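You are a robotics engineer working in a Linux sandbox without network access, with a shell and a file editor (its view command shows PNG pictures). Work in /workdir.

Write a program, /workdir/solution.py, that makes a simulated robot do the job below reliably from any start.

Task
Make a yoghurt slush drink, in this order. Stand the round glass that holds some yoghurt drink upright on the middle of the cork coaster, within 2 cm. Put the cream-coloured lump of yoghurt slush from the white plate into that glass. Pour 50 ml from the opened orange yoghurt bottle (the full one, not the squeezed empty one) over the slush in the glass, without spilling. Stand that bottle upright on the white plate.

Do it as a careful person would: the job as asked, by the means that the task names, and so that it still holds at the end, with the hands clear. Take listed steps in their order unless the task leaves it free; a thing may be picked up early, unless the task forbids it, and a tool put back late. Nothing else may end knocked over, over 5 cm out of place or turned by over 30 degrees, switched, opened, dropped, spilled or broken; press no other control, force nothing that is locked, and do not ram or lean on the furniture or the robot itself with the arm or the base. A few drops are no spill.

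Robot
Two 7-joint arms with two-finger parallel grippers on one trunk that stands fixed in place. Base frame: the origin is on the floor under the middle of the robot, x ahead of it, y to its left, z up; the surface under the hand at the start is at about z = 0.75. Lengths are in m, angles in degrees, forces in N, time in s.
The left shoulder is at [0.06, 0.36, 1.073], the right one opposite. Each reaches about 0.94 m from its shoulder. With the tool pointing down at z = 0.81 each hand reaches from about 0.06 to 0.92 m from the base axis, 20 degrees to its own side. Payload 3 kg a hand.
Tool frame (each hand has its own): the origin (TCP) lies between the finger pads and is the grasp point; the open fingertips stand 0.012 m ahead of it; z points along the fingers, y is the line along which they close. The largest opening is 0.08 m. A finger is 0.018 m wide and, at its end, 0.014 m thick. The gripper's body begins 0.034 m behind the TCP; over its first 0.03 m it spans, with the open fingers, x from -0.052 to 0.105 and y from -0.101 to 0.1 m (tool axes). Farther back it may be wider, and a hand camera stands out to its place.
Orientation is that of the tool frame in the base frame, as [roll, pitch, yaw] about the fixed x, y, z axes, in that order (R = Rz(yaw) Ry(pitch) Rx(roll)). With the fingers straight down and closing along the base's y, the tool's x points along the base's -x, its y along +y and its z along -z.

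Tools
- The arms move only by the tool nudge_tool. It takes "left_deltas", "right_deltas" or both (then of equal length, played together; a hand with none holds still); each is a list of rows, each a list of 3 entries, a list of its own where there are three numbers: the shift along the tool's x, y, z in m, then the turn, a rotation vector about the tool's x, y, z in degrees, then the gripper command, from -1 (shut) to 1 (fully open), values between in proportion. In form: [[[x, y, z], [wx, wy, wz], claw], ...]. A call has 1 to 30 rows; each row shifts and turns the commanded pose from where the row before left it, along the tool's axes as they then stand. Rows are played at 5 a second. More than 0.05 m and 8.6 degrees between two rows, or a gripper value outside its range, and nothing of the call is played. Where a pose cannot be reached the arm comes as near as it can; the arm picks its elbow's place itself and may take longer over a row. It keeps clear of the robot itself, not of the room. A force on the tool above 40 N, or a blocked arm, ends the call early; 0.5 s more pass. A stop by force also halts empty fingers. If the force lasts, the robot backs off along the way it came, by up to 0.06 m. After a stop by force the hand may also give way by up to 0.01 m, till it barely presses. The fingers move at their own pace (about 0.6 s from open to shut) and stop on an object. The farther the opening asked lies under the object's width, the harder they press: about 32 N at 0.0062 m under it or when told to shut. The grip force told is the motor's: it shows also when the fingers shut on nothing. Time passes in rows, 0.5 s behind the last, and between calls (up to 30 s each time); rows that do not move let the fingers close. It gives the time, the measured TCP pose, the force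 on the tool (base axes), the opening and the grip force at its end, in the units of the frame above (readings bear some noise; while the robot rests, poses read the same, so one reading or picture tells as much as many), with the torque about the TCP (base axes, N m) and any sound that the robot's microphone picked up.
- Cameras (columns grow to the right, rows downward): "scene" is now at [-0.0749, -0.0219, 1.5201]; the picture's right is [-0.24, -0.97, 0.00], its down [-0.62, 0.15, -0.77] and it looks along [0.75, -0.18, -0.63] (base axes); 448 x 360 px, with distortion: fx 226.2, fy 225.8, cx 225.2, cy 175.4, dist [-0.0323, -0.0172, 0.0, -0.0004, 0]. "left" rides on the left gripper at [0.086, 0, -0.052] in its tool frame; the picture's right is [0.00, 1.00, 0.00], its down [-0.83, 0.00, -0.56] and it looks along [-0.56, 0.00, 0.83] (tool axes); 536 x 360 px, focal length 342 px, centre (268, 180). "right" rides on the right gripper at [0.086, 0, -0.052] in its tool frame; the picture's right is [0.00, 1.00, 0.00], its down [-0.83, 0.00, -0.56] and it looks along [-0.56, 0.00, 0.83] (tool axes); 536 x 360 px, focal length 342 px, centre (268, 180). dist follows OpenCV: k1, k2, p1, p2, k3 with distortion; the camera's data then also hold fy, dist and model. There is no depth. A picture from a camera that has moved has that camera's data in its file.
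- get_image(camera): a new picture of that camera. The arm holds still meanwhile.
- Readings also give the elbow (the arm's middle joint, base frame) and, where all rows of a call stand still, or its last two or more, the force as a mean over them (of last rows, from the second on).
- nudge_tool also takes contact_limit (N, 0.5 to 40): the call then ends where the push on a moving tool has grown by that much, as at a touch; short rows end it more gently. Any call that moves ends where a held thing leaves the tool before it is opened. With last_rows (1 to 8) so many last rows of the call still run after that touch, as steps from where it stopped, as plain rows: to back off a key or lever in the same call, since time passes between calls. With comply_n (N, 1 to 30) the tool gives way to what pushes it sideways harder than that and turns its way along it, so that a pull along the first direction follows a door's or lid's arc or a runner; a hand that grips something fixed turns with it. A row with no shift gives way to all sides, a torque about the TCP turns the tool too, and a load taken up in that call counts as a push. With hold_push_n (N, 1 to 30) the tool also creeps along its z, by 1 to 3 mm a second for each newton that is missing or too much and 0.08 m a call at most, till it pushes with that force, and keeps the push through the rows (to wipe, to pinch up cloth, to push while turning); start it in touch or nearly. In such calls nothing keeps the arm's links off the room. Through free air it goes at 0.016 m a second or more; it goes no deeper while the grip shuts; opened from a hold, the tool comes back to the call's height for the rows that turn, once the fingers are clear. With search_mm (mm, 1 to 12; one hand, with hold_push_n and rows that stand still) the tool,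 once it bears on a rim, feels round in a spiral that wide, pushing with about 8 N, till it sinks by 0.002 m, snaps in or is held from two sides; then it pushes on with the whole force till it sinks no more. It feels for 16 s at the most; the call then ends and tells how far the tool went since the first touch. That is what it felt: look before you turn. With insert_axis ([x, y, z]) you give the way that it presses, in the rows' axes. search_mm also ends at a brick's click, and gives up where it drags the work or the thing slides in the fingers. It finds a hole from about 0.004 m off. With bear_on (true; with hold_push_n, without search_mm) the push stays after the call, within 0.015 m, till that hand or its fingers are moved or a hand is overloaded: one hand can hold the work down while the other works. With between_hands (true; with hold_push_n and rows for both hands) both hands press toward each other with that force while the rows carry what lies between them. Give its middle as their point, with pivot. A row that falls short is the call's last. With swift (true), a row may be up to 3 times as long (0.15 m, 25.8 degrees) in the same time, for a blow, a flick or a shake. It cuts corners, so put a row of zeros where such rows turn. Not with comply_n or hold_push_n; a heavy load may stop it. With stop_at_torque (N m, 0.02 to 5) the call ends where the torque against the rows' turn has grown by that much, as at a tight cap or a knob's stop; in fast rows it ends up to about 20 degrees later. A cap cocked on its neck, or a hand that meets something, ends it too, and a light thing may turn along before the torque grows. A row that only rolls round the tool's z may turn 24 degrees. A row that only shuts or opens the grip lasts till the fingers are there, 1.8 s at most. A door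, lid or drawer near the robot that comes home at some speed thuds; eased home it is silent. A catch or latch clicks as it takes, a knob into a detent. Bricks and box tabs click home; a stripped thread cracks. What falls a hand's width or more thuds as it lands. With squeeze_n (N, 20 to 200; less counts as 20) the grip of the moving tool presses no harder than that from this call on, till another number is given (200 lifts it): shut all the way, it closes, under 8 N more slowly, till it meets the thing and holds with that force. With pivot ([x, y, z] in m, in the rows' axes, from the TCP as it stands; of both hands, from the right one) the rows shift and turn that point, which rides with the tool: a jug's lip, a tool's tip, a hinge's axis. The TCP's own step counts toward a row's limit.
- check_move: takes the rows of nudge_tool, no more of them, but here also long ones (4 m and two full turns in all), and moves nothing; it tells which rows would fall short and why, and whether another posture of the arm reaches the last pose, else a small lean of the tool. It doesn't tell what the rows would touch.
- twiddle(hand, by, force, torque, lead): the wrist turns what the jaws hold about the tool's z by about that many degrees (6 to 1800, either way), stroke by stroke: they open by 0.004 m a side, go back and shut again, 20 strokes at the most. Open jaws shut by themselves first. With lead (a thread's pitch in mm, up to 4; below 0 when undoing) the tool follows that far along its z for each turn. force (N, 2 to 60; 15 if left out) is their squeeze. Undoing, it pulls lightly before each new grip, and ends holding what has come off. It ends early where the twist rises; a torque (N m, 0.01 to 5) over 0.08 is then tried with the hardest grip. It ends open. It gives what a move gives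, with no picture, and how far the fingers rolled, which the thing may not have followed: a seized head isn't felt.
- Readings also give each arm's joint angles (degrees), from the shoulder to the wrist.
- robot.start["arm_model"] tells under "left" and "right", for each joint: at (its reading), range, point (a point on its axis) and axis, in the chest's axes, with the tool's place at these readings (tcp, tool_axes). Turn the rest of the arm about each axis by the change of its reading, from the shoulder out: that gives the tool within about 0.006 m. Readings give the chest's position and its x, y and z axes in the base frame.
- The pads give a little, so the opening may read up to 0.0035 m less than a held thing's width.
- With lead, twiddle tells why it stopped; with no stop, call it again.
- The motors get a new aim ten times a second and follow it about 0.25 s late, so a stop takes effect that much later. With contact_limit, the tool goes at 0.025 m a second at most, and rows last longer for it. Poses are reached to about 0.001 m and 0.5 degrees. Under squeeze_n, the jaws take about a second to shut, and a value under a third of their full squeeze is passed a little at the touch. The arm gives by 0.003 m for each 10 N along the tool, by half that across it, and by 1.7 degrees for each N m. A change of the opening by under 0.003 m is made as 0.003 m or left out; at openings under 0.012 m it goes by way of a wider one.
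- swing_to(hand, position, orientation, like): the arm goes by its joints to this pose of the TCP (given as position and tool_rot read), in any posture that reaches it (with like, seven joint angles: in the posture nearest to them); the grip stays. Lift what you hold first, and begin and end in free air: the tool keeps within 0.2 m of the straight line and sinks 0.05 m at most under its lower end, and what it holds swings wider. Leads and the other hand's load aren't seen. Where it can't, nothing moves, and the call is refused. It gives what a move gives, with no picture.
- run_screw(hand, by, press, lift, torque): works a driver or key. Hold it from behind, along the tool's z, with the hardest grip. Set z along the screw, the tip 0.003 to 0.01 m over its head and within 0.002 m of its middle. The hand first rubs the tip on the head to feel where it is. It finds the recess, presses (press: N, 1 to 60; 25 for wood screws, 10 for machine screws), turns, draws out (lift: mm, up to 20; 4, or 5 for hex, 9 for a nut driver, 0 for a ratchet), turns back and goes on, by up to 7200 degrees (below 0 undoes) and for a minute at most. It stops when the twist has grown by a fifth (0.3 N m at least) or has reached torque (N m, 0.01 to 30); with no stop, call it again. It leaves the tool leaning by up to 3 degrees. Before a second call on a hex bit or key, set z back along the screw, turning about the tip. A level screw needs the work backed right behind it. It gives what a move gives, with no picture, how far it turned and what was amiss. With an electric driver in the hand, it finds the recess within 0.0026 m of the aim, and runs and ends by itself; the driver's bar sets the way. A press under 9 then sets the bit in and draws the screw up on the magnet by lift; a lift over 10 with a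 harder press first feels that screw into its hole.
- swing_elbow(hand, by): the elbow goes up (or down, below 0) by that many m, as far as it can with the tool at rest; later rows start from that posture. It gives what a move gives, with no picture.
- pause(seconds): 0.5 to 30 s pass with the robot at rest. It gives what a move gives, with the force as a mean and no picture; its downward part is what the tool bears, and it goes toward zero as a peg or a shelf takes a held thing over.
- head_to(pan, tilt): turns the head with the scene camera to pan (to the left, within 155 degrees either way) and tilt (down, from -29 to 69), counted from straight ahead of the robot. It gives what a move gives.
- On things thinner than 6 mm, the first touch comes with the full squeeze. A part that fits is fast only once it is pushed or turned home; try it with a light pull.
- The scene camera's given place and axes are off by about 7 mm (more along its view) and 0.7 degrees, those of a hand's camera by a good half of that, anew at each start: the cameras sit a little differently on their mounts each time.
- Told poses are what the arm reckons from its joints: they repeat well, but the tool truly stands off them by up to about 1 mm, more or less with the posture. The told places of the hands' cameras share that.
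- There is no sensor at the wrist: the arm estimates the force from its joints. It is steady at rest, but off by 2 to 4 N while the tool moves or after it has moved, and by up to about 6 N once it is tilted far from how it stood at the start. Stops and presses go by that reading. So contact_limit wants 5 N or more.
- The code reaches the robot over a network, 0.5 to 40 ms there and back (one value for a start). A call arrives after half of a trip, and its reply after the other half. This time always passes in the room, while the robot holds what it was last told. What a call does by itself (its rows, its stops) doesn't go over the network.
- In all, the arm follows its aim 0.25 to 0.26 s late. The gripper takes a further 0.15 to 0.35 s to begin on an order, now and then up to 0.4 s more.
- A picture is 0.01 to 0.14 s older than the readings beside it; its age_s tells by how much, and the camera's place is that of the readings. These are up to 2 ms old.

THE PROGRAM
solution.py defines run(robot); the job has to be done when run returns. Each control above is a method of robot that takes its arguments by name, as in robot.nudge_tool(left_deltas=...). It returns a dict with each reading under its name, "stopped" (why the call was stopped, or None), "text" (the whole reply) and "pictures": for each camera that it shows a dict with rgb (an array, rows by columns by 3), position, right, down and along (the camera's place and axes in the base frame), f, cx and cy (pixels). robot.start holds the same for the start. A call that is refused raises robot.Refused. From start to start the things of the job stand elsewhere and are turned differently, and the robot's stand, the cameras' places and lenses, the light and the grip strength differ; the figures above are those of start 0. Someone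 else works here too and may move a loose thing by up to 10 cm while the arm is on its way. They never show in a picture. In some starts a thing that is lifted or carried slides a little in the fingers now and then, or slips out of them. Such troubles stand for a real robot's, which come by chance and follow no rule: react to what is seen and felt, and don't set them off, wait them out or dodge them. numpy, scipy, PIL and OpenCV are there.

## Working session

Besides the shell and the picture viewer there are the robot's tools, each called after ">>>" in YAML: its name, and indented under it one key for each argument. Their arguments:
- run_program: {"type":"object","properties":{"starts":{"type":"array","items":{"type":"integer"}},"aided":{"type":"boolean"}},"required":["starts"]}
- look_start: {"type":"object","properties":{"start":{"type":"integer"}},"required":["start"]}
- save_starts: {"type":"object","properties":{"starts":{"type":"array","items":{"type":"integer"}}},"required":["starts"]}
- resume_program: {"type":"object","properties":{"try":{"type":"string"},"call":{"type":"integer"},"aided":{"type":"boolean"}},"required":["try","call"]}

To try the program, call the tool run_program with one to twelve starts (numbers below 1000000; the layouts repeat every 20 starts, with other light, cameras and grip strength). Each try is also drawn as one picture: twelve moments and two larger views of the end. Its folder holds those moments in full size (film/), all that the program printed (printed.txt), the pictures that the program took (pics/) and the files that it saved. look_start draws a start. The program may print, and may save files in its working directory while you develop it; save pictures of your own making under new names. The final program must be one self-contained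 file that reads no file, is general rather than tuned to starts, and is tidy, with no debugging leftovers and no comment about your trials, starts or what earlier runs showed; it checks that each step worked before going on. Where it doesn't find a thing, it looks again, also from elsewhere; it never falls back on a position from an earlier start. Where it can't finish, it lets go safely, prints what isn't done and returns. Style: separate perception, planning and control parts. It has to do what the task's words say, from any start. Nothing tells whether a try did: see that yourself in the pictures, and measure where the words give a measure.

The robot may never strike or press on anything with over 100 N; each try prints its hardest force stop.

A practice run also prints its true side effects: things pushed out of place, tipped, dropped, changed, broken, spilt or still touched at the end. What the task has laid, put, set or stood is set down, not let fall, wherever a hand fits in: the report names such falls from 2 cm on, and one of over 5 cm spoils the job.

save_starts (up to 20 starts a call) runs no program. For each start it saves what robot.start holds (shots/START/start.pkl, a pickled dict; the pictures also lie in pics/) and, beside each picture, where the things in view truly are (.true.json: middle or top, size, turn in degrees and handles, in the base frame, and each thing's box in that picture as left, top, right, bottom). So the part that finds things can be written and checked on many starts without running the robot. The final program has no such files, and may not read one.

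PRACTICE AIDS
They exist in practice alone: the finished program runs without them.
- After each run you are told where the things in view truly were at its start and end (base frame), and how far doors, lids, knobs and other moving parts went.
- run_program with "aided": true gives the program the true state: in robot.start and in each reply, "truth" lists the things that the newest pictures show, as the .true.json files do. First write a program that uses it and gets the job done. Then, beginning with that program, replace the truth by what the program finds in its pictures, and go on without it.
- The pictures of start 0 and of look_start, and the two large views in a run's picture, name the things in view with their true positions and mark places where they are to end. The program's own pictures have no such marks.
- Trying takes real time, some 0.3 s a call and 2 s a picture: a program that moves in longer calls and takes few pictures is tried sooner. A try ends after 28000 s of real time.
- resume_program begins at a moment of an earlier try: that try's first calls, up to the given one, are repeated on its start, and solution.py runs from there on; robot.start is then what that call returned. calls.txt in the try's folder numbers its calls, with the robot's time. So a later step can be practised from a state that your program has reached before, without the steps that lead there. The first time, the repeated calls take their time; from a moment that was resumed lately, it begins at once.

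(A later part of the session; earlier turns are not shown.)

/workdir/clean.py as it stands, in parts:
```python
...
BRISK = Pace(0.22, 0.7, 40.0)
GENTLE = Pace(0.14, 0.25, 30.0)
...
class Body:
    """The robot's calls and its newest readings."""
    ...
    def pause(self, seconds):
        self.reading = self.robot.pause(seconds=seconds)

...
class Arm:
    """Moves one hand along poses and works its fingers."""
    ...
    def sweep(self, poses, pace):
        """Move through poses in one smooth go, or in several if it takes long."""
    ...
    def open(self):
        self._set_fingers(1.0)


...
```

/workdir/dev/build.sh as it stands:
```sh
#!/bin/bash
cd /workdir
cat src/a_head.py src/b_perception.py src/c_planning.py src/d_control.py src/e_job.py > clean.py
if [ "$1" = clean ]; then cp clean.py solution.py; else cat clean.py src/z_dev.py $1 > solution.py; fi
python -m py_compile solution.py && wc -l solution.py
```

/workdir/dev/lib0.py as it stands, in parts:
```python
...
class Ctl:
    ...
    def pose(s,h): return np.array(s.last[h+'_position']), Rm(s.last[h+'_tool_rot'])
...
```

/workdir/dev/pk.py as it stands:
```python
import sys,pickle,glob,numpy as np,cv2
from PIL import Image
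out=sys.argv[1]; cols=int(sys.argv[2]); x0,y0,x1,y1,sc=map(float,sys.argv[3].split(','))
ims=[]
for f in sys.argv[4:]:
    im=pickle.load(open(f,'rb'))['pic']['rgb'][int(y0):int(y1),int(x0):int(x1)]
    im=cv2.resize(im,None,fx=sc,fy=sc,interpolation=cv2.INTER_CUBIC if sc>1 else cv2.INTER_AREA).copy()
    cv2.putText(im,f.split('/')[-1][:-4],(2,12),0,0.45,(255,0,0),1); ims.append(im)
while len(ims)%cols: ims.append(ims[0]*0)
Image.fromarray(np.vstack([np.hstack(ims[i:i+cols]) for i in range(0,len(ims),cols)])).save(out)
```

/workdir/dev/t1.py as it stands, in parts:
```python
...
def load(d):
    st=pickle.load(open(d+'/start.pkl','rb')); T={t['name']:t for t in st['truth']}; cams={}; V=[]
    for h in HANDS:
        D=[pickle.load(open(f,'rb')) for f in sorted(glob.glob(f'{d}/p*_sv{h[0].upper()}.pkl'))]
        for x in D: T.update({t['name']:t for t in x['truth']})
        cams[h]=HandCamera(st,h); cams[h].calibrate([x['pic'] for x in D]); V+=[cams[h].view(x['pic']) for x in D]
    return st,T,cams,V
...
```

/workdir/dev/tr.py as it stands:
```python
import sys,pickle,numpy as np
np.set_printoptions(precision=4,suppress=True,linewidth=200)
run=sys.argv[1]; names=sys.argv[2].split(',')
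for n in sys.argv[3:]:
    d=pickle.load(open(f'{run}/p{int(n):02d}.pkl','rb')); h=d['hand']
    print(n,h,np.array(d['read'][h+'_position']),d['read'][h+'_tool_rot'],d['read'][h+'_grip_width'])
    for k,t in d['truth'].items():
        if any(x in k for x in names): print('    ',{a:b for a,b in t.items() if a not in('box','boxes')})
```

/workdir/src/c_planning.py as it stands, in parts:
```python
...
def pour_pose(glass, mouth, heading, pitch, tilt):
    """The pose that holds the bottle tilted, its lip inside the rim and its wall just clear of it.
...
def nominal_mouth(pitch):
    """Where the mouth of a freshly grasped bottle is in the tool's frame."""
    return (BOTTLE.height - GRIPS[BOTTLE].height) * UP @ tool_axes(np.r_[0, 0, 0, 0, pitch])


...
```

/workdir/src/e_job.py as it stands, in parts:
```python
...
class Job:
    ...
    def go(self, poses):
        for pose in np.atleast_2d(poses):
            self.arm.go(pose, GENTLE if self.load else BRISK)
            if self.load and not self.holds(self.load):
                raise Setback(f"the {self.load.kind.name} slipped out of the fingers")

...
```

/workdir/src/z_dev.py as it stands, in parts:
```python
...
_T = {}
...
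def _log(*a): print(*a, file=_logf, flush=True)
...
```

```bash
cd /workdir; cut -c1-210 runs/010_start0/log.txt | sed -n '/p26/,$p'; echo; cut -c1-230 runs/010_start13/log.txt | sed -n '/p16/,$p'
```

```text
  p26 spot glass 0.015 (1.0, array([0.579, 0.002, 0.756]), array([ 0.9, -0. ]))
  plans left n=90 1.7s 1.73
  plans right n=0 0.0s []
  plans right n=24 0.0s 0.15
PLAN right (0.15, [[120.0, 90.0]], 'z', array([1.008, 1.2  , 1.2  ])) 21:22:19
    t123.8 r n23 [0.3632, -0.5609, 1.2001] w 0.0798 F [0.3, 1.2, -0.2] q [-16, -36, -13, 133, -8, 83, 34] 
  plans left n=90 1.7s 1.73
PLAN left (1.73, [[-315.0, 46.0], [-345.0, 46.0], [-420.0, 46.0]], 'z', array([1.2  , 0.981, 0.981])) 21:22:29
    t131.6 l n28 [0.684, 0.1942, 0.9813] w 0.0802 F [0.5, 1.1, -1.7] q [39, 19, -18, 114, -55, 43, -72] 
  p27 spot opened bottle 0.015 (0.79, array([0.753, 0.258, 0.75 ]), array([-0.7,  1.7]))
    t133.2 l n5 [0.7364, 0.2411, 0.8788] w 0.0802 F [1.9, 2.7, -0.9] q [33, 35, -21, 106, -60, 32, -67] 
  p28 spot opened bottle 0.012 (0.78, array([0.753, 0.257, 0.75 ]), array([-1.1,  0.7]))
    t136.8 l n15 [0.7532, 0.2572, 0.8282] w 0.0802 F [1.5, 2.5, -2.1] q [30, 43, -21, 102, -60, 28, -65] 
    t139.3 l n3 [0.7532, 0.2571, 0.8284] w 0.0426 F [1.9, 2.6, -2.0] q [30, 43, -21, 102, -60, 28, -66] 
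    t141.8 l n5 [0.7538, 0.2582, 0.8679] w 0.0426 F [0.2, 1.3, -2.8] q [30, 38, -20, 103, -58, 30, -69] 
  plans left n=29 0.2s 1.3
PLAN left (1.3, [[-345.0, 46.0], [-405.0, 46.0]], 'z', array([0.97 , 0.97 , 0.954])) 21:23:00
    t144.3 l n8 [0.7533, 0.2578, 0.9703] w 0.0426 F [0.2, 1.7, -2.5] q [29, 27, -17, 105, -54, 37, -79] 
    t149.2 l n22 [0.4929, -0.0194, 0.9687] w 0.0426 F [1.7, 0.8, -3.4] q [50, 9, -2, 129, -68, 42, -64] 
    t150.3 l n3 [0.4944, -0.0212, 0.954] w 0.0426 F [1.7, 1.1, -2.2] q [50, 11, -2, 128, -69, 41, -62] 
  p29 spot glass 0.015 (1.0, array([0.578, 0.004, 0.756]), array([0.4, 2.4]))
    t151.9 l n5 [0.4941, -0.0183, 0.9035] w 0.0426 F [2.0, 0.9, -4.3] q [54, 16, -7, 128, -75, 37, -55] 
  p30 spot glass 0.015 (1.0, array([0.578, 0.004, 0.756]), array([0. , 2.3]))
MEASURE p30 first 42.50 poured 0.0 tilt None mouth [0. 0. 0.]
    t155.7 l n16 [0.5355, -0.0067, 0.8773] w 0.0426 F [2.4, 0.2, -1.8] q [17, 30, 19, 108, 4, 54, -132] 
    t162.0 l n16 [0.493, -0.0189, 0.9044] w 0.0426 F [-0.1, 1.5, -2.7] q [56, 17, -9, 128, -73, 38, -56] 
  p31 spot glass 0.015 (1.0, array([0.579, 0.004, 0.756]), array([0.5, 2.4]))
MEASURE p31 first 42.50 poured 33.7 tilt 59.76170867812819 mouth [-13.911  -1.417  11.694]
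    t168.9 l n19 [0.5544, -0.0034, 0.8815] w 0.0426 F [1.5, 0.4, -1.3] q [17, 34, 17, 100, 8, 63, -137] 
    t175.5 l n18 [0.4961, -0.0189, 0.9223] w 0.0426 F [0.0, 2.1, -1.9] q [55, 14, -9, 128, -72, 38, -59] 
  p32 spot glass 0.015 (1.0, array([0.579, 0.004, 0.756]), array([0.7, 2.4]))
MEASURE p32 first 42.50 poured 48.2 tilt 66.37468956191434 mouth [-13.969  -1.314  11.769]
  plans left n=4 0.0s 0.35
PLAN left (0.35, [[-405.0, 46.0]], 'z', array([0.922, 0.894, 0.894])) 21:25:39
    t181.9 l n16 [0.4904, -0.2332, 0.8937] w 0.0426 F [0.5, 3.0, -0.6] q [53, 39, -6, 97, -93, 0, -82] 
  p33 spot plate 0.015 (1.0, array([ 0.489, -0.229,  0.75 ]), array([-0.7,  0.7]))
    t183.3 l n4 [0.4904, -0.2295, 0.8641] w 0.0426 F [0.6, 2.8, -2.1] q [52, 42, -5, 94, -104, 0, -72] 
  p34 spot plate 0.012 (1.0, array([ 0.489, -0.229,  0.75 ]), array([-0.6,  0.8]))
    t187.6 l n22 [0.4895, -0.2299, 0.8348] w 0.0426 F [0.8, 4.0, -1.9] q [49, 46, -1, 91, -116, 2, -62] stopped in row 19 (left hand): the force on the tool changed by as much as was asked; the commanded pose n
    t189.3 l n3 [0.4895, -0.2299, 0.8349] w 0.0802 F [0.7, 3.7, -2.2] q [49, 46, -1, 91, -116, 2, -62] 
    t191.7 l n4 [0.4725, -0.2127, 0.8858] w 0.0802 F [0.0, 1.3, -0.8] q [52, 36, -4, 100, -109, 0, -67] 
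    t193.2 l n5 [0.4245, -0.165, 0.9864] w 0.0802 F [1.6, 1.4, -0.1] q [56, 15, -8, 121, -90, 1, -86] 
  p35 spot opened bottle 0.015 (0.8, array([ 0.49 , -0.231,  0.756]), array([0. , 0.2]))
  p36 spot plate 0.015 (1.0, array([ 0.491, -0.231,  0.75 ]), array([ 0.7, -1.1]))
  plans left n=18 0.0s 0.27
PLAN left (0.27, [[-210.0, 90.0]], 'z', array([0.987, 1.2  , 1.2  ])) 21:26:13
    t197.8 l n20 [0.3929, 0.1966, 1.0956] w 0.0802 F [1.9, 1.7, -1.7] q [47, -34, -10, 148, -30, 69, -77] 
    t202.3 l n20 [0.3586, 0.5601, 1.2002] w 0.0802 F [0.8, 2.1, -2.2] q [11, -45, -32, 133, -22, 88, -41] 

  p16 spot glass 0.015 (1.0, array([ 0.802, -0.108,  0.75 ]), array([0.3, 0.9]))
    t66.0 r n5 [0.8013, -0.1114, 0.8743] w 0.0801 F [-0.1, -0.1, -0.2] q [14, 55, 6, 63, -1, 59, -57] 
  p17 spot glass 0.012 (0.74, array([ 0.802, -0.107,  0.75 ]), array([0.3, 1.5]))
    t69.1 r n12 [0.8022, -0.1085, 0.8284] w 0.0801 F [0.3, 0.7, -2.3] q [14, 60, 6, 61, -2, 56, -57] 
    t70.6 r n3 [0.8022, -0.1086, 0.8284] w 0.0722 F [0.1, 1.0, -2.3] q [14, 60, 6, 61, -2, 56, -57] 
    t73.2 r n5 [0.8024, -0.108, 0.8684] w 0.0722 F [0.6, 0.9, -2.6] q [14, 57, 7, 61, -2, 60, -57] 
  plans right n=23 0.1s 1.03
PLAN right (1.03, [[270.0, 95.0]], 'z', array([0.868, 0.894, 0.894])) 21:20:57
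    t75.8 r n16 [0.6662, -0.0339, 0.8813] w 0.0032 F [-0.4, -0.6, -1.9] q [18, 36, 11, 97, -3, 44, -54] stopped in row 9 (right hand): the held thing left the tool; the commanded pose is now the measured one
    t79.6 r n3 [0.6662, -0.0339, 0.8813] w 0.0797 F [-0.6, -0.6, -1.7] q [18, 36, 11, 97, -3, 44, -54] 
    t81.9 r n4 [0.6662, -0.0338, 0.9415] w 0.0797 F [0.4, 0.2, -0.8] q [18, 31, 12, 95, -2, 52, -55] 
  plans right n=40 0.0s 0.03
PLAN right (0.03, [[255.0, 95.0]], 'z', array([0.941, 1.092, 1.092])) 21:21:23
    t84.0 r n7 [0.6453, -0.1117, 1.0918] w 0.0797 F [-1.6, -0.8, -0.9] q [12, 13, 11, 100, 2, 64, -53] 
  p18 spot glass 0.3 (1.0, array([ 0.728, -0.068,  0.75 ]), array([0.5, 1.3]))
  plans right n=37 0.0s 0.03
PLAN right (0.03, [[255.0, 95.0]], 'z', array([1.092, 1.092, 1.092])) 21:21:30
    t85.5 r n4 [0.6453, -0.0213, 1.0919] w 0.0797 F [0.0, -0.8, -0.9] q [18, 20, 13, 89, -1, 67, -44] 
  p19 spot glass 0.3 (0.59, array([ 0.729, -0.068,  0.75 ]), array([0.9, 1.1]))
  plans left n=90 1.7s 0.63
  plans right n=90 2.6s 0.39
  plans right n=90 2.4s 0.39
PLAN right (0.39, [[240.0, 95.0], [255.0, 95.0]], 'z', array([1.092, 1.006, 1.006])) 21:21:54
    t93.9 r n5 [0.7137, -0.0935, 1.0046] w 0.0797 F [1.1, 1.0, -0.8] q [15, 29, 8, 89, -1, 58, -38] 
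  p20 spot glass 0.015 (1.0, array([ 0.728, -0.068,  0.75 ]), array([0.5, 1.2]))
    t95.5 r n5 [0.7257, -0.0716, 0.874] w 0.0797 F [0.2, -2.0, 0.0] q [17, 43, 8, 86, -3, 48, -36] 
  p21 spot glass 0.012 (0.92, array([ 0.729, -0.068,  0.75 ]), array([0.9, 1.1]))
    t98.6 r n12 [0.7291, -0.0682, 0.8293] w 0.0797 F [0.7, 2.2, -2.0] q [17, 48, 7, 85, -4, 44, -36] 
    t100.1 r n3 [0.7291, -0.0682, 0.8295] w 0.0719 F [-0.2, 0.7, -1.8] q [17, 47, 7, 85, -3, 43, -36] 
    t102.7 r n5 [0.7288, -0.0675, 0.8677] w 0.0719 F [1.1, -0.6, -3.7] q [17, 44, 8, 85, -3, 48, -35] 
  plans right n=24 0.1s 0.33
PLAN right (0.33, [[255.0, 95.0]], 'z', array([0.868, 0.894, 0.894])) 21:22:18
    t105.5 r n11 [0.5576, 0.0234, 0.8942] w 0.0719 F [1.3, 1.2, -2.7] q [23, 26, 15, 113, -5, 38, -35] 
  p22 spot coaster 0.015 (1.0, array([0.557, 0.023, 0.75 ]), array([-0. , -0.2]))
    t106.9 r n4 [0.5564, 0.0225, 0.8638] w 0.0719 F [-0.3, 0.8, -2.0] q [25, 29, 12, 114, -5, 34, -35] 
  p23 spot coaster 0.012 (1.0, array([0.557, 0.023, 0.75 ]), array([ 0.4, -0.5]))
    t111.3 r n22 [0.5572, 0.023, 0.8354] w 0.0719 F [-0.9, -1.2, -1.6] q [25, 32, 12, 113, -5, 32, -35] stopped in row 19 (right hand): the force on the tool changed by as much as was asked; the commanded pose now 
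    t112.8 r n3 [0.5572, 0.023, 0.8354] w 0.0801 F [-0.5, -1.2, -0.9] q [25, 32, 12, 113, -5, 32, -35] 
    t115.0 r n3 [0.5556, 0.019, 0.8812] w 0.0801 F [0.8, -0.7, -1.7] q [24, 26, 13, 114, -4, 36, -36] 
    t116.5 r n5 [0.5498, -0.0065, 1.0121] w 0.0801 F [0.4, -0.6, -3.3] q [21, 11, 15, 114, 0, 51, -40] 
  p24 spot glass 0.015 (0.97, array([0.556, 0.023, 0.756]), array([0.3, 0.7]))
  p25 spot coaster 0.015 (1.0, array([0.557, 0.023, 0.75 ]), array([0.5, 0.5]))
  plans left n=90 0.6s 0.37
  plans right n=90 0.6s 0.37
  plans right n=90 0.6s 0.37
PLAN right (0.37, [[285.0, 90.0], [285.0, 90.0]], 'z', array([1.012, 0.958, 0.958])) 21:22:46
    t120.9 r n9 [0.4472, -0.2041, 0.9573] w 0.0801 F [1.3, 0.3, -1.4] q [13, -12, 9, 151, 3, 41, -85] 
  p26 spot lump of slush 0.015 (1.0, array([ 0.44 , -0.181,  0.756]), array([ 0.3, -0.5]))
    t122.5 r n5 [0.4387, -0.1808, 0.8291] w 0.0801 F [-1.7, 2.9, -1.5] q [15, 9, 10, 152, -4, 19, -76] 
  p27 spot lump of slush 0.012 (0.97, array([ 0.44 , -0.181,  0.756]), array([ 0.3, -1.2]))
    t125.7 r n13 [0.4408, -0.1798, 0.7819] w 0.0801 F [-1.4, 1.9, -1.1] q [17, 18, 6, 150, -9, 12, -73] 
    t127.9 r n3 [0.4407, -0.1798, 0.782] w 0.057 F [-1.5, 1.8, -0.9] q [17, 18, 6, 150, -9, 12, -73] 
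    t130.4 r n5 [0.4402, -0.1814, 0.8218] w 0.057 F [0.8, 1.0, -2.5] q [14, 10, 10, 152, -6, 18, -76] 
  plans right n=23 0.0s 0.15
PLAN right (0.15, [[285.0, 90.0]], 'z', array([0.822, 1.008, 1.008])) 21:23:03
    t134.2 r n16 [0.563, -0.0041, 1.0086] w 0.0568 F [-0.9, -0.5, -1.8] q [21, 15, 15, 108, -5, 56, -66] 
  p28 spot glass 0.015 (1.0, array([0.556, 0.023, 0.756]), array([0.2, 0.6]))
    t136.3 r n7 [0.5562, 0.0234, 0.913] w 0.0568 F [-0.4, 0.5, -2.1] q [26, 25, 13, 109, -7, 47, -63] 
  p29 spot glass 0.012 (1.0, array([0.556, 0.023, 0.756]), array([0.2, 0.7]))
    t142.1 r n26 [0.5563, 0.0224, 0.8632] w 0.0568 F [1.2, 0.2, -2.1] q [26, 30, 12, 110, -9, 41, -61] 
    t143.6 r n3 [0.5563, 0.0225, 0.8633] w 0.0797 F [1.2, 0.2, -1.5] q [26, 30, 12, 110, -9, 41, -61] 
    t145.8 r n3 [0.5562, 0.0223, 0.8937] w 0.0797 F [0.3, 0.9, -1.2] q [26, 27, 13, 110, -8, 44, -62] 
    t147.3 r n5 [0.5628, -0.0035, 1.0068] w 0.0797 F [-2.1, -0.4, -2.6] q [22, 16, 14, 108, -4, 57, -67] 
  p30 spot glass 0.015 (1.0, array([0.556, 0.029, 0.756]), array([0. , 0.3]))
  plans left n=90 0.5s 2.58
  plans right n=0 0.0s []
  plans right n=24 0.0s 0.14
PLAN right (0.14, [[225.0, 90.0]], 'z', array([1.008, 1.2  , 1.2  ])) 21:24:00
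    t153.1 r n23 [0.3588, -0.56, 1.199] w 0.0797 F [0.0, -0.4, -1.1] q [-10, -38, -17, 134, -11, 83, -68] 
  plans left n=90 0.5s 2.58
PLAN left (2.58, [[90.0, 46.0], [45.0, 46.0], [-45.0, 46.0]], 'z', array([1.2  , 0.981, 0.981])) 21:24:46
    t158.2 l n20 [0.6964, 0.3094, 0.981] w 0.0801 F [1.1, 1.6, -2.6] q [19, 28, -4, 96, -42, 75, -56] 
  p31 spot opened bottle 0.015 (1.0, array([0.694, 0.399, 0.75 ]), array([-0.9, -2. ]))
    t159.8 l n5 [0.6936, 0.3754, 0.8784] w 0.0801 F [0.9, 2.1, -2.9] q [15, 35, -7, 102, -46, 61, -52] 
  p32 spot opened bottle 0.012 (0.78, array([0.694, 0.4  , 0.75 ]), array([-1.2, -1.4]))
    t163.4 l n15 [0.6947, 0.3993, 0.8294] w 0.0801 F [2.0, 0.8, -2.0] q [14, 40, -8, 101, -48, 56, -49] 
    t166.0 l n3 [0.6947, 0.3993, 0.8294] w 0.043 F [2.0, 0.7, -1.9] q [14, 40, -8, 101, -48, 56, -49] 
    t168.6 l n5 [0.6943, 0.3987, 0.8678] w 0.0372 F [0.9, 3.7, -2.8] q [13, 36, -8, 102, -47, 59, -52] stopped in row 5 (left hand): the held thing left the tool; the commanded pose is now the measured one
    t172.4 l n3 [0.6943, 0.3987, 0.8679] w 0.0801 F [0.9, 3.7, -2.7] q [13, 36, -8, 102, -47, 59, -52] 
    t174.8 l n4 [0.694, 0.3984, 0.9274] w 0.0801 F [2.0, 1.6, -3.1] q [13, 29, -8, 103, -46, 63, -56] 
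  plans left n=34 0.0s 0.04
PLAN left (0.04, [[75.0, 46.0]], 'z', array([0.928, 1.077, 1.077])) 21:27:38
    t176.8 l n7 [0.6642, 0.2834, 1.0767] w 0.0801 F [0.5, 0.9, -3.7] q [20, 12, -2, 107, -47, 72, -66] 
  p33 spot opened bottle 0.3 (0.95, array([0.692, 0.398, 0.75 ]), array([-1.2, -3.5]))
  plans left n=37 0.0s 0.02
PLAN left (0.02, [[75.0, 46.0]], 'z', array([1.077, 1.077, 1.077])) 21:27:58
    t178.5 l n4 [0.6638, 0.3753, 1.0772] w 0.0801 F [-0.1, 0.2, -2.4] q [15, 8, -6, 113, -49, 64, -72] 
  p34 spot opened bottle 0.3 (0.77, array([0.692, 0.399, 0.75 ]), array([-0.9, -2.4]))
  plans left n=90 0.4s 2.57
  plans right n=0 0.0s []
  plans left n=90 0.4s 2.57
PLAN left (2.57, [[90.0, 46.0], [45.0, 46.0], [-45.0, 46.0]], 'z', array([1.077, 0.981, 0.981])) 21:28:19
    t181.1 l n5 [0.6921, 0.3067, 0.9804] w 0.0801 F [1.6, 1.5, -2.4] q [19, 28, -3, 97, -42, 74, -55] 
  p35 spot opened bottle 0.015 (1.0, array([0.692, 0.399, 0.75 ]), array([-0.6, -2.2]))
    t182.7 l n5 [0.6926, 0.3756, 0.8795] w 0.0801 F [0.3, 1.4, -2.3] q [14, 34, -6, 102, -47, 62, -51] 
  p36 spot opened bottle 0.012 (0.78, array([0.692, 0.399, 0.75 ]), array([-1.1, -1.8]))
    t186.3 l n15 [0.6916, 0.399, 0.8283] w 0.0801 F [-0.2, 0.4, -2.3] q [13, 40, -8, 102, -49, 56, -49] 
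    t189.1 l n3 [0.6925, 0.3982, 0.8287] w 0.0427 F [0.4, 0.8, -2.3] q [13, 40, -8, 102, -49, 57, -49] 
    t191.6 l n5 [0.6923, 0.3986, 0.8682] w 0.0427 F [0.7, 2.0, -4.1] q [13, 35, -7, 103, -48, 59, -52] 
  plans left n=88 0.2s 1.48
PLAN left (1.48, [[45.0, 46.0], [-45.0, 46.0]], 'z', array([0.97 , 0.97 , 0.954])) 21:30:30
    t194.0 l n8 [0.6924, 0.3989, 0.9701] w 0.0427 F [1.0, 2.1, -5.4] q [13, 25, -7, 103, -46, 66, -59] 
    t199.9 l n27 [0.4953, -0.033, 0.9693] w 0.0427 F [0.4, 2.2, -3.4] q [39, 19, 16, 112, -52, 70, -52] 
    t201.1 l n3 [0.494, -0.0326, 0.9538] w 0.0427 F [-0.7, 0.0, -2.9] q [40, 20, 15, 113, -54, 69, -50] 
  p37 spot glass 0.015 (1.0, array([0.56 , 0.025, 0.756]), array([-1.1, -0.1]))
    t202.7 l n5 [0.498, -0.0373, 0.9042] w 0.0427 F [1.2, 0.3, -2.2] q [40, 26, 14, 112, -56, 66, -46] 
  p38 spot glass 0.015 (1.0, array([0.559, 0.025, 0.756]), array([-1.6, -0. ]))
  plans left n=78 0.2s 0.9
PLAN left (0.9, [[45.0, 46.0], [-45.0, 46.0]], 'z', array([0.904, 0.954, 0.954])) 21:33:04
    t206.6 l n5 [0.4979, -0.037, 0.954] w 0.0427 F [-0.8, 0.4, -4.4] q [40, 21, 15, 112, -54, 69, -50] 
  p39 spot glass 0.015 (1.0, array([0.56 , 0.025, 0.756]), array([-1.2, -0.2]))
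    t208.2 l n5 [0.4955, -0.0412, 0.9136] w 0.0427 F [-0.1, 0.3, -2.6] q [40, 26, 15, 111, -56, 68, -47] 
  p40 spot glass 0.015 (1.0, array([0.56 , 0.025, 0.756]), array([-0.7, -0.4]))
MEASURE p40 first 51.06 poured 0.0 tilt None mouth [-3.33  -0.732  9.749]
    t212.1 l n16 [0.5338, -0.0029, 0.8847] w 0.0425 F [-0.4, 0.2, -1.8] q [4, 28, 32, 115, 2, 44, -104] 
    t218.4 l n16 [0.4951, -0.0409, 0.9133] w 0.0425 F [-0.3, 1.7, -4.0] q [42, 25, 12, 112, -55, 66, -47] 
  p41 spot glass 0.015 (0.99, array([0.561, 0.024, 0.756]), array([-0.4, -0.1]))
MEASURE p41 first 51.06 poured -60.3 tilt 59.76170867812819 mouth [-29.327  -0.177  30.168]
    t226.6 l n25 [0.5652, 0.0279, 0.8793] w 0.0425 F [0.2, -0.2, -1.2] q [-7, 40, 34, 103, 22, 62, -124] 
    t234.4 l n24 [0.4996, -0.0369, 0.9462] w 0.0425 F [1.0, 0.6, -1.9] q [41, 22, 13, 112, -54, 68, -50] 
  p42 spot glass 0.015 (1.0, array([0.56 , 0.024, 0.756]), array([-1.6,  0.1]))
MEASURE p42 first 51.06 poured 28.5 tilt 88.0 mouth [-101.059    3.953   95.565]
  plans left n=12 0.0s 0.23
PLAN left (0.23, [[-45.0, 46.0]], 'z', array([0.946, 0.894, 0.894])) 21:38:18
    t242.5 l n24 [0.4413, -0.1799, 0.8932] w 0.0425 F [0.4, -1.0, -1.7] q [36, 30, 14, 111, -118, 9, -64] 
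  p43 spot plate 0.015 (1.0, array([ 0.438, -0.179,  0.75 ]), array([-2.1,  1. ]))
    t243.9 l n4 [0.4372, -0.1791, 0.8645] w 0.0425 F [-0.2, -1.2, -1.3] q [35, 33, 17, 110, -124, 11, -59] 
  p44 spot plate 0.012 (1.0, array([ 0.438, -0.179,  0.75 ]), array([-1.9,  1. ]))
    t247.9 l n22 [0.439, -0.1794, 0.8351] w 0.0425 F [-0.7, -0.2, 0.5] q [33, 37, 19, 108, -131, 14, -54] stopped in row 17 (left hand): the force on the tool changed by as much as was asked; the commanded pose now l
    t249.5 l n3 [0.439, -0.1794, 0.8351] w 0.0801 F [-0.7, -0.1, 0.1] q [33, 37, 19, 108, -131, 14, -54] 
    t251.8 l n4 [0.4204, -0.1627, 0.886] w 0.0801 F [0.9, -1.4, -2.1] q [34, 28, 18, 115, -126, 11, -56] 
    t253.4 l n5 [0.3739, -0.1152, 0.987] w 0.0801 F [1.1, -0.8, -0.3] q [36, 6, 14, 132, -104, 4, -74] 
  p45 spot opened bottle 0.015 (0.28, array([ 0.439, -0.181,  0.756]), array([-1.6,  0.9]))
  plans left n=14 0.0s 0.11
PLAN left (0.11, [[-45.0, 46.0]], 'z', array([0.987, 1.083, 1.083])) 21:40:12
    t255.0 l n5 [0.3544, -0.0949, 1.0827] w 0.0801 F [-0.1, -0.1, -1.9] q [44, -12, 7, 145, -48, 4, -126] 
  p46 spot opened bottle 0.3 (0.2, array([ 0.439, -0.181,  0.756]), array([-2. ,  0.8]))
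  plans left n=12 0.1s 0.35
PLAN left (0.35, [[-45.0, 46.0]], 'z', array([1.083, 1.083, 1.083])) 21:40:25
    t256.6 l n4 [0.3536, -0.0056, 1.0829] w 0.0801 F [0.3, -1.1, 0.5] q [50, -25, -6, 159, -44, 2, -139] 
  p47 spot opened bottle 0.3 (1.0, array([ 0.439, -0.181,  0.756]), array([-2.2,  1.5]))
  plans left n=6 0.1s 0.54
PLAN left (0.54, [[-75.0, 46.0]], 'z', array([1.083, 1.083, 1.083])) 21:40:37
    t258.9 l n6 [0.4076, -0.1544, 1.0836] w 0.0801 F [0.4, -1.0, 0.0] q [147, -19, -92, 133, -8, 5, -198] 
  p48 spot opened bottle 0.3 (0.24, array([ 0.433, -0.183,  0.756]), array([-8.1, -1.4]))
  plans left n=3 0.1s 0.69
PLAN left (0.69, [[-90.0, 46.0]], 'z', array([1.083, 1.083, 1.083])) 21:40:53
    t260.8 l n5 [0.3493, -0.06, 1.0828] w 0.0801 F [2.3, -1.0, -0.5] q [121, -46, -73, 148, -41, 18, -194] 
  p49 spot opened bottle 0.3 (0.37, array([ 0.44 , -0.181,  0.756]), array([-1.4,  1.2]))
  plans left n=16 0.0s 0.55
PLAN left (0.55, [[-30.0, 90.0]], 'z', array([1.083, 1.2  , 1.2  ])) 21:41:08
    t266.1 l n23 [0.3599, 0.5601, 1.1982] w 0.0801 F [0.8, -1.1, -0.8] q [47, -69, -45, 129, -44, 106, -198] 
```

View /workdir/runs/010_start13/film.png

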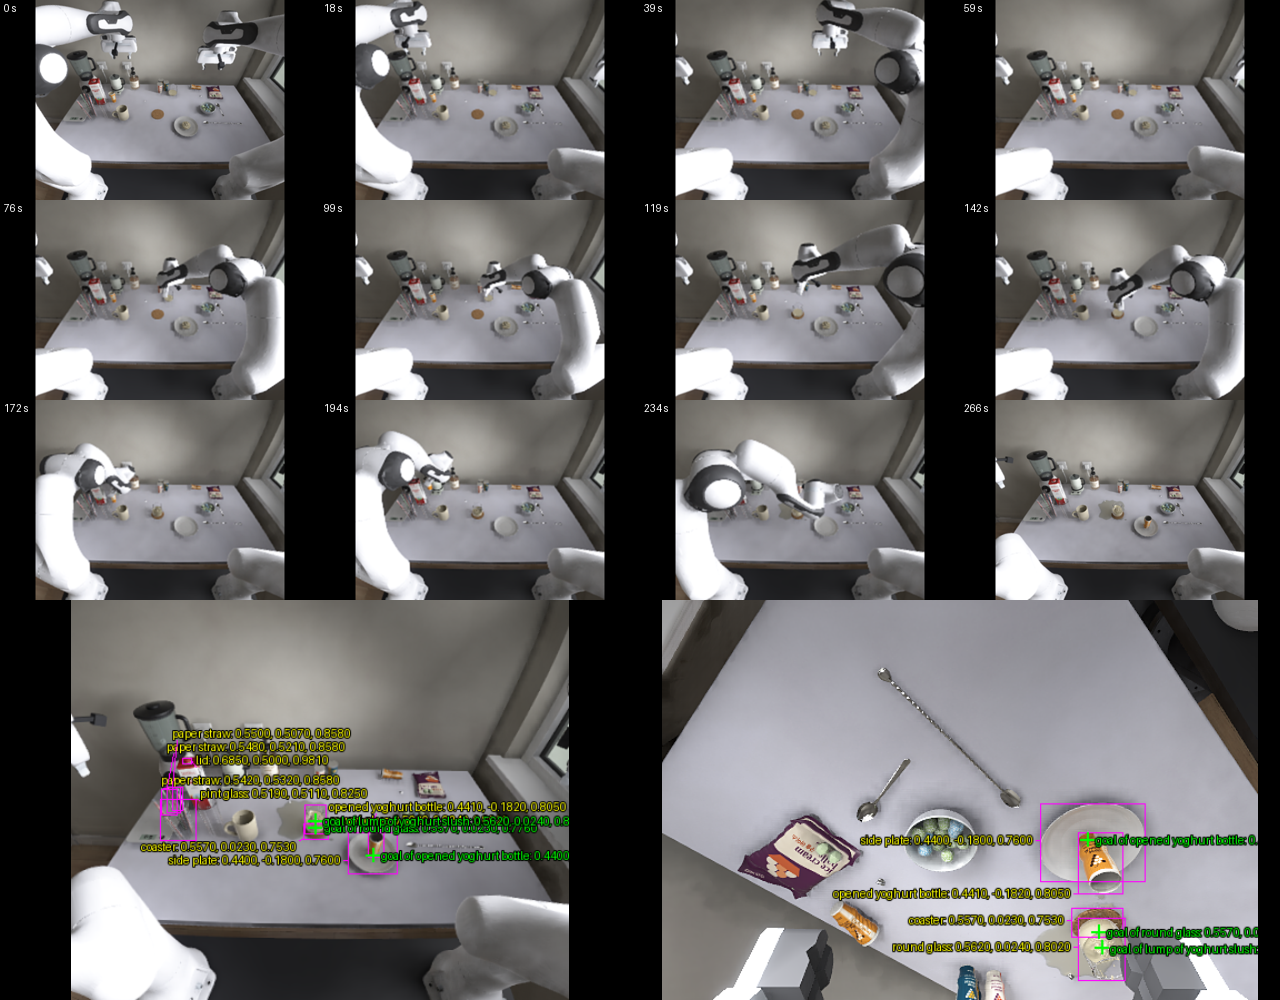

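```bash
cd /workdir; python dev/pk.py pics/a.png 3 68,0,468,360,1.1 runs/010_start0/p3[0-2].pkl runs/010_start13/p4[0-2].pkl; python dev/tr.py runs/010_start0 lump,round,opened 30 31 32 | cut -c1-190;  python dev/tr.py runs/010_start13 lump,round,opened 38 40 41 42 | cut -c1-190
```

```text
30 left [ 0.4941 -0.0183  0.9035] [179.7, -43.9, 15.1] 0.0426
     {'name': 'round glass', 'centre': [0.578, 0.002, 0.802], 'size': [0.081, 0.08, 0.092], 'yaw': -75.0, 'tilt': 0, 'foot_top_z': [0.756, 0.848]}
     {'name': 'lump of yoghurt slush', 'centre': [0.578, 0.004, 0.782], 'size': [0.059, 0.058, 0.042], 'yaw': -81.0, 'tilt': 3, 'foot_top_z': [0.759, 0.805]}
     {'name': 'opened yoghurt bottle', 'centre': [0.494, -0.019, 0.874], 'size': [0.046, 0.046, 0.097], 'yaw': -41.0, 'tilt': 1, 'foot_top_z': [0.825, 0.923]}
31 left [ 0.4931 -0.0188  0.9043] [-179.3, -43.9, 14.8] 0.0426
     {'name': 'round glass', 'centre': [0.578, 0.002, 0.802], 'size': [0.081, 0.08, 0.092], 'yaw': -75.0, 'tilt': 0, 'foot_top_z': [0.756, 0.848]}
     {'name': 'lump of yoghurt slush', 'centre': [0.583, 0.008, 0.79], 'size': [0.059, 0.058, 0.042], 'yaw': -85.0, 'tilt': 3, 'foot_top_z': [0.767, 0.812]}
     {'name': 'opened yoghurt bottle', 'centre': [0.493, -0.019, 0.874], 'size': [0.046, 0.046, 0.097], 'yaw': -40.0, 'tilt': 0, 'foot_top_z': [0.826, 0.923]}
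32 left [ 0.496  -0.0189  0.9224] [-179.8, -43.6, 14.5] 0.0426
     {'name': 'round glass', 'centre': [0.578, 0.002, 0.802], 'size': [0.081, 0.08, 0.092], 'yaw': -75.0, 'tilt': 0, 'foot_top_z': [0.756, 0.848]}
     {'name': 'lump of yoghurt slush', 'centre': [0.58, 0.01, 0.792], 'size': [0.059, 0.058, 0.042], 'yaw': -82.0, 'tilt': 4, 'foot_top_z': [0.769, 0.816]}
     {'name': 'opened yoghurt bottle', 'centre': [0.496, -0.019, 0.893], 'size': [0.046, 0.046, 0.097], 'yaw': -41.0, 'tilt': 0, 'foot_top_z': [0.844, 0.941]}
38 left [ 0.498  -0.0373  0.9042] [179.9, -43.6, 44.8] 0.0427
     {'name': 'round glass', 'centre': [0.561, 0.025, 0.802], 'size': [0.081, 0.08, 0.092], 'yaw': -67.0, 'tilt': 0, 'foot_top_z': [0.756, 0.848]}
     {'name': 'lump of yoghurt slush', 'centre': [0.56, 0.027, 0.783], 'size': [0.059, 0.058, 0.042], 'yaw': 162.0, 'tilt': 7, 'foot_top_z': [0.759, 0.808]}
     {'name': 'opened yoghurt bottle', 'centre': [0.5, -0.036, 0.874], 'size': [0.046, 0.046, 0.097], 'yaw': -124.0, 'tilt': 0, 'foot_top_z': [0.825, 0.923]}
40 left [ 0.4955 -0.0412  0.9136] [-180.0, -44.3, 45.2] 0.0427
     {'name': 'round glass', 'centre': [0.561, 0.025, 0.802], 'size': [0.081, 0.08, 0.092], 'yaw': -67.0, 'tilt': 0, 'foot_top_z': [0.756, 0.848]}
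     {'name': 'lump of yoghurt slush', 'centre': [0.566, 0.027, 0.782], 'size': [0.059, 0.058, 0.042], 'yaw': 149.0, 'tilt': 4, 'foot_top_z': [0.759, 0.806]}
     {'name': 'opened yoghurt bottle', 'centre': [0.497, -0.039, 0.884], 'size': [0.046, 0.046, 0.097], 'yaw': -124.0, 'tilt': 0, 'foot_top_z': [0.835, 0.932]}
41 left [ 0.4951 -0.0413  0.9129] [179.8, -44.0, 45.1] 0.0425
     {'name': 'round glass', 'centre': [0.561, 0.024, 0.802], 'size': [0.081, 0.08, 0.092], 'yaw': -67.0, 'tilt': 0, 'foot_top_z': [0.756, 0.848]}
     {'name': 'lump of yoghurt slush', 'centre': [0.562, 0.023, 0.79], 'size': [0.059, 0.058, 0.042], 'yaw': -143.0, 'tilt': 5, 'foot_top_z': [0.766, 0.814]}
     {'name': 'opened yoghurt bottle', 'centre': [0.497, -0.04, 0.883], 'size': [0.046, 0.046, 0.097], 'yaw': -124.0, 'tilt': 0, 'foot_top_z': [0.834, 0.932]}
42 left [ 0.4997 -0.0369  0.9462] [179.7, -43.7, 45.1] 0.0425
     {'name': 'round glass', 'centre': [0.562, 0.024, 0.802], 'size': [0.081, 0.08, 0.092], 'yaw': -67.0, 'tilt': 0, 'foot_top_z': [0.756, 0.848]}
     {'name': 'lump of yoghurt slush', 'centre': [0.566, 0.025, 0.793], 'size': [0.059, 0.058, 0.042], 'yaw': -31.0, 'tilt': 7, 'foot_top_z': [0.768, 0.818]}
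     {'name': 'opened yoghurt bottle', 'centre': [0.502, -0.035, 0.916], 'size': [0.046, 0.046, 0.097], 'yaw': -124.0, 'tilt': 0, 'foot_top_z': [0.867, 0.965]}
```

View /workdir/pics/a.png

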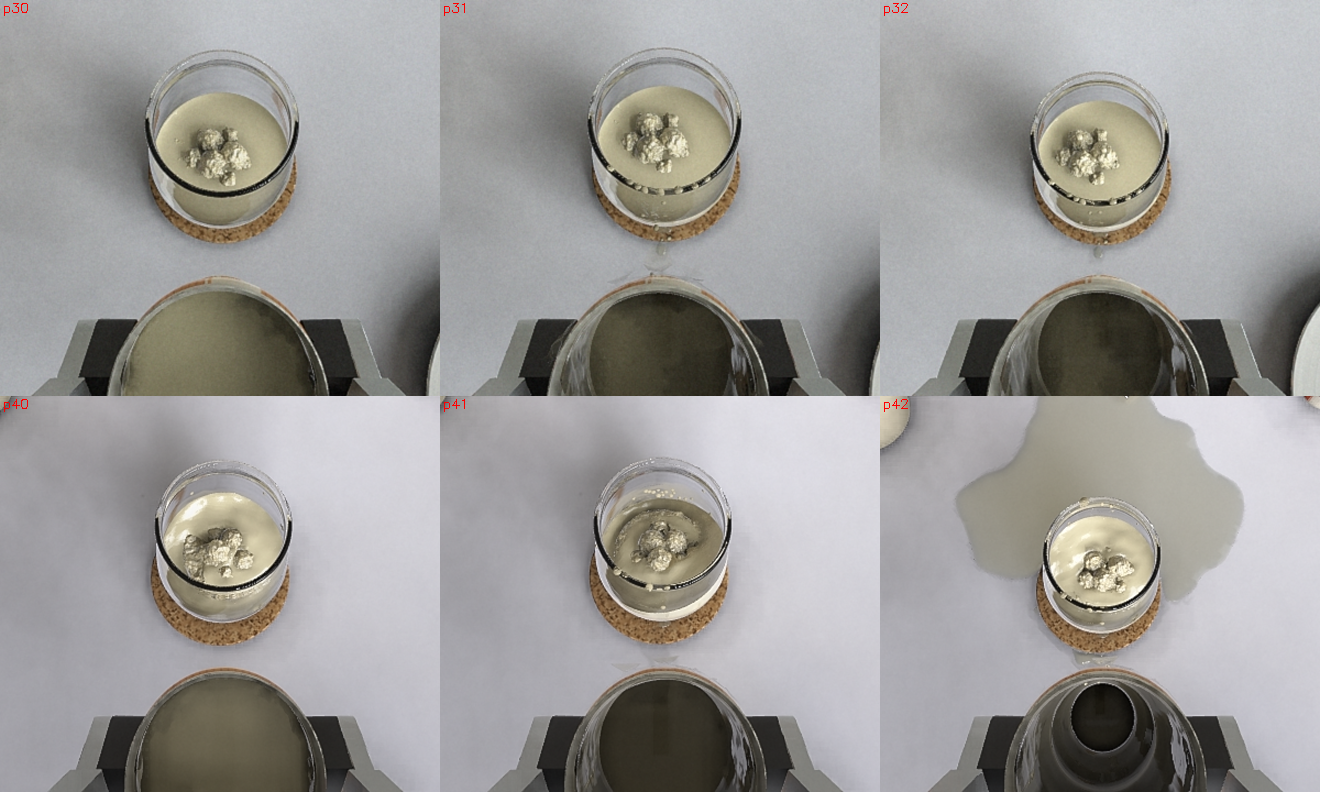

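```bash
cd /workdir; ls runs/005_start0 | tr '\n' ' '; sed -n '/^def run/,$p' runs/005_start0/solution.py | head -70
```

```text
calls.txt film film.png p01_obs.pkl p02_L24a.pkl p03_R24.pkl p04_L28a.pkl p05_R28.pkl p06_L32a.pkl p07_R32.pkl p08_L36a.pkl p09_R36.pkl p10_L40a.pkl p11_R40.pkl p12_L44a.pkl p13_R44.pkl p14_L48a.pkl p15_R48.pkl p16_L52a.pkl p17_R52.pkl p18_L56a.pkl p19_R56.pkl p20_L60a.pkl p21_R60.pkl p22_L64a.pkl p23_R64.pkl p24_L68a.pkl p25_R68.pkl p26_L72a.pkl p27_R72.pkl p28_L76a.pkl p29_R76.pkl p30_L80a.pkl p31_R80.pkl p32_left.pkl p33_right.pkl pics printed.txt solution.py def run(robot):
    c=Ctl(robot); st=robot.start; c.claw['left']=-1
    KL=Kin(st,'left'); KR=Kin(st,'right')
    g=np.array([0.58,0.004,0.802]); al=40; az=30
    swing(c,'right',[g[0]+0.02,g[1]-0.24,0.95],tool(95,55,0),KR)
    c.go('right',[g[0]+0.02,g[1]-0.18,0.865],tool(95,55,0)); c.pic('right','obs')
    p,R=lip_pose(g,az,al,20)
    c.go('left',p+[0,0,0.03],R,step=0.02,rstep=4)
    for th in range(24,82,4):
        p,R=lip_pose(g,az,al,th)
        c.go('left',p,R,step=0.01,rstep=1); c.pic('left',f'L{th}a')
        extra(robot.pause(seconds=2)); c.pic('right',f'R{th}')
        tr(robot.get_image(camera='scene'),'opened') if th%16==0 else 0
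    p,R=lip_pose(g,az,al,30)
    c.go('left',p,R,step=0.01,rstep=4)
    p,R=lip_pose(g,az,al,0)
    c.go('left',p+[0,0,0.06],R,step=0.02,rstep=4); c.pic('left');c.pic('right')
```

```bash
cd /workdir; python - <<'E'
import pickle,glob,numpy as np,cv2
from PIL import Image
ims=[]
for f in ['p07_R32','p11_R40','p15_R48','p21_R60','p25_R68','p31_R80','p06_L32a','p10_L40a','p14_L48a','p20_L60a','p24_L68a','p30_L80a']:
    d=pickle.load(open(f'runs/005_start0/{f}.pkl','rb')); p=d.get('pic',d)
    im=p['rgb'][:,88:448].copy() if 'L' in f else p['rgb'][:,60:420].copy()
    im=cv2.resize(im,(300,300),interpolation=cv2.INTER_AREA)
    cv2.putText(im,f,(2,12),0,0.45,(255,0,0),1); ims.append(im)
Image.fromarray(np.vstack([np.hstack(ims[i:i+4]) for i in range(0,12,4)])).save('pics/a.png')
E
```

```text
(no output)
```

View /workdir/pics/a.png

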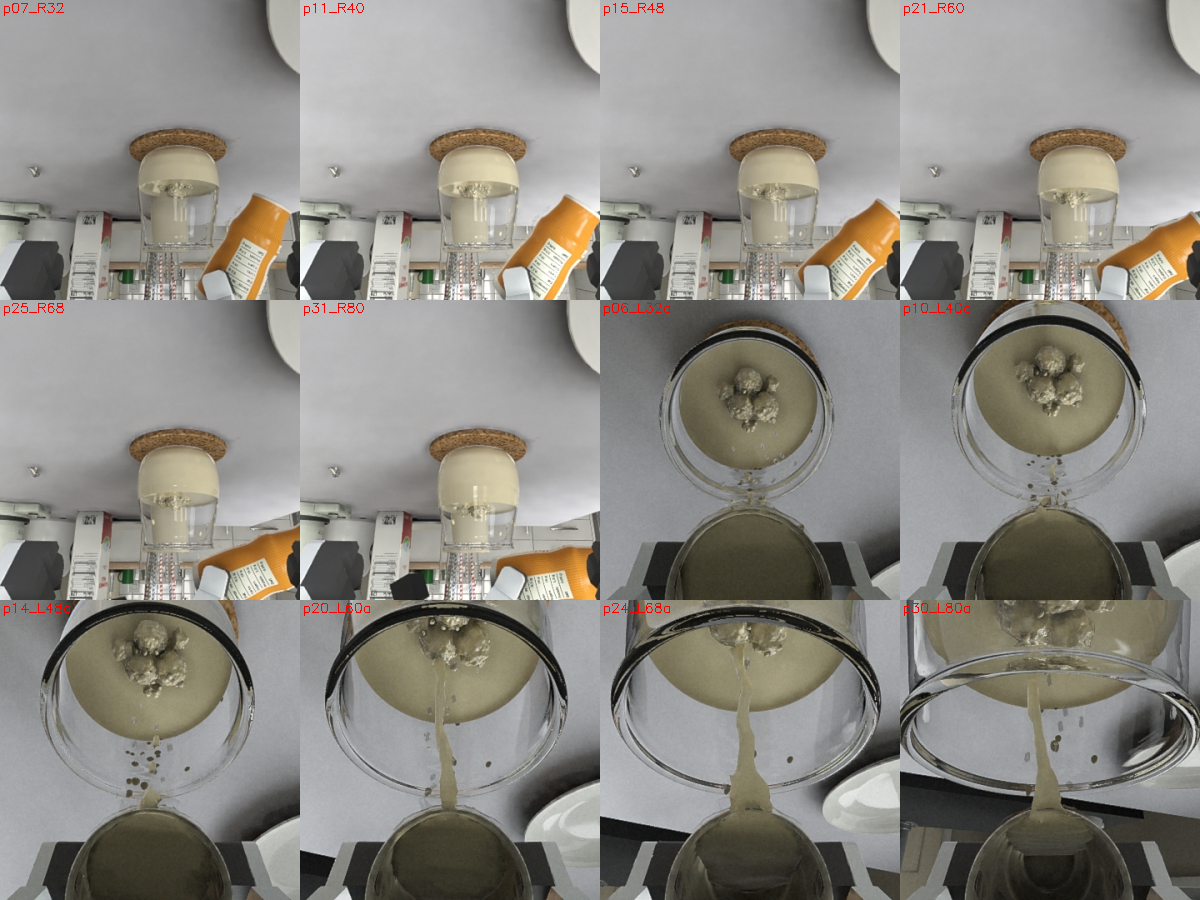

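```bash
cd /workdir; grep -E " (15[0-9]|16[0-3])\.[0-9] s" runs/010_start0/calls.txt
cat > dev/x_lib.py <<'E'

class X:
    def __init__(s, robot):
        s.robot = robot; s.body = Body(robot); s.L = Arm(s.body, 'left'); s.R = Arm(s.body, 'right'); s.n = 0
        for a in (s.L, s.R):
            if a.opening < 0.07: a.claw = -1.0
    def pic(s, hand, tag):
        r = s.robot.get_image(camera=hand); s.n += 1
        _T.update({t['name']: t for t in r.get('truth', [])})
        _pk.dump(dict(pic=r['pictures'][hand], hand=hand, truth=dict(_T), read={k: v for k, v in s.body.reading.items() if k not in ('pictures', 'truth', 'arm_model')}), open(f'p{s.n:02d}_{hand[0]}{tag}.pkl', 'wb'))
        t = _T.get('opened yoghurt bottle'); _log('pic', s.n, tag, s.body.reading['time_s'], t and (t['centre'], t['tilt']), _time.strftime('%H:%M:%S'))
    def both(s, tag):
        s.pic('right', tag); s.pic('left', tag)
E
cat > dev/x_p1.py <<'E'

def run(robot):
    x = X(robot); g = np.array([0.578, 0.002, 0.756]); m = nominal_mouth(46)
    h = x.R.pose[3] % 360
    x.R.pose[3] = h
    x.R.go([[0.56, -0.3, 1.1, 275, 110], [0.57, -0.17, 0.95, 280, 125], [0.57, -0.16, 0.875, 280, 128]], BRISK)
    x.both('0')
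    poses = [pour_pose(g, m, 15, 46, a) for a in np.linspace(0, 59.8, 30)]
    x.L.sweep(poses, GENTLE); x.both('60a')
    x.body.pause(2.0); x.both('60b')
    x.L.sweep(poses[:10:-1], GENTLE); x.both('22')
    x.body.pause(2.0); x.both('22b')
    x.L.sweep(poses[10::-1], GENTLE); x.both('0b')
    x.body.pause(2.0); x.both('0c')
E
dev/build.sh "dev/x_lib.py dev/x_p1.py"
```

```text
92 150.3 s nudge_tool
93 150.3 s get_image
94 151.9 s nudge_tool
95 151.9 s get_image
96 155.7 s nudge_tool
97 158.2 s pause
98 162.0 s nudge_tool
1357 solution.py
```

>>> resume_program:
  try: "runs/010_start0"
  call: 94
  aided: true

```text
start 0: the program ran to its end; ended at 179 s after 24 calls; force stops 0; side effects: yoghurt open is still touched; picture: runs/011_start0/film.png
truly, at the start (base frame, m): round glass middle [0.852, -0.159, 0.796], turned -90.0 degrees; coaster middle [0.58, 0.002, 0.753], turned 48.0 degrees; lump of yoghurt slush middle [0.49, -0.23, 0.777], turned -90.0 degrees; opened yoghurt bottle middle [0.754, 0.256, 0.799], turned -10.0 degrees; side plate middle [0.49, -0.23, 0.76], turned -90.0 degrees; green ice cream ball middle [0.631, -0.388, 0.779], turned -50.0 degrees; blue ice cream ball middle [0.613, -0.42, 0.779], turned -10.0 degrees; green ice cream ball middle [0.668, -0.388, 0.779], turned -90.0 degrees; blue ice cream ball middle [0.63, -0.408, 0.767], turned 110.0 degrees; green ice cream ball middle [0.65, -0.395, 0.767], turned 70.0 degrees; small bowl middle [0.65, -0.42, 0.773], turned -90.0 degrees; green ice cream ball middle [0.628, -0.433, 0.767], turned 150.0 degrees; green ice cream ball middle [0.65, -0.42, 0.767], turned -90.0 degrees; blue ice cream ball middle [0.687, -0.421, 0.779], turned -130.0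 degrees; mug middle [0.57, 0.245, 0.797], turned 110.0 degrees; green ice cream ball middle [0.671, -0.408, 0.767], turned 30.0 degrees
truly, at the end (base frame, m): round glass middle [0.578, 0.002, 0.802], turned -75.0 degrees; coaster middle [0.58, 0.002, 0.753], turned 48.0 degrees; lump of yoghurt slush middle [0.578, 0.01, 0.789], turned -79.0 degrees; opened yoghurt bottle middle [0.494, -0.021, 0.875], turned -41.0 degrees; side plate middle [0.49, -0.23, 0.76], turned -90.0 degrees; mug middle [0.57, 0.245, 0.797], turned 110.0 degrees; small bowl middle [0.65, -0.42, 0.773], turned -90.0 degrees; crumpled foil lid middle [0.751, 0.082, 0.753], turned -38.0 degrees; foil lid of the white yoghurt bottle middle [0.879, -0.04, 0.846]; white yoghurt bottle middle [0.876, -0.041, 0.799], turned 110.0 degrees; foil lid of the dark blue yoghurt bottle middle [0.909, -0.098, 0.846]; bar spoon middle [0.525, -0.51, 0.754], turned 88.0 degrees; dark blue yoghurt bottle middle [0.906, -0.098, 0.799], turned 99.0 degrees; foil lid of the frosted yoghurt bottle middle [0.939, -0.051, 0.846]; tall glass middle [0.59, 0.35, 0.825], turned -90.0 degrees; teaspoon middle [0.66, -0.535, 0.757], turned 6.0 degrees
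truly, parts that move: syrup pump slides from 0 (shut) to 13 (open) mm: -0 at the start, -0 to -0 on the way, -0 at the end; cold key of the frother slides from 0 (shut) to 2 (open) mm: -0 at the start, -0 to -0 on the way, -0 at the end; hot key of the frother slides from 0 (shut) to 2 (open) mm: -0 at the start, -0 to -0 on the way, -0 at the end
```

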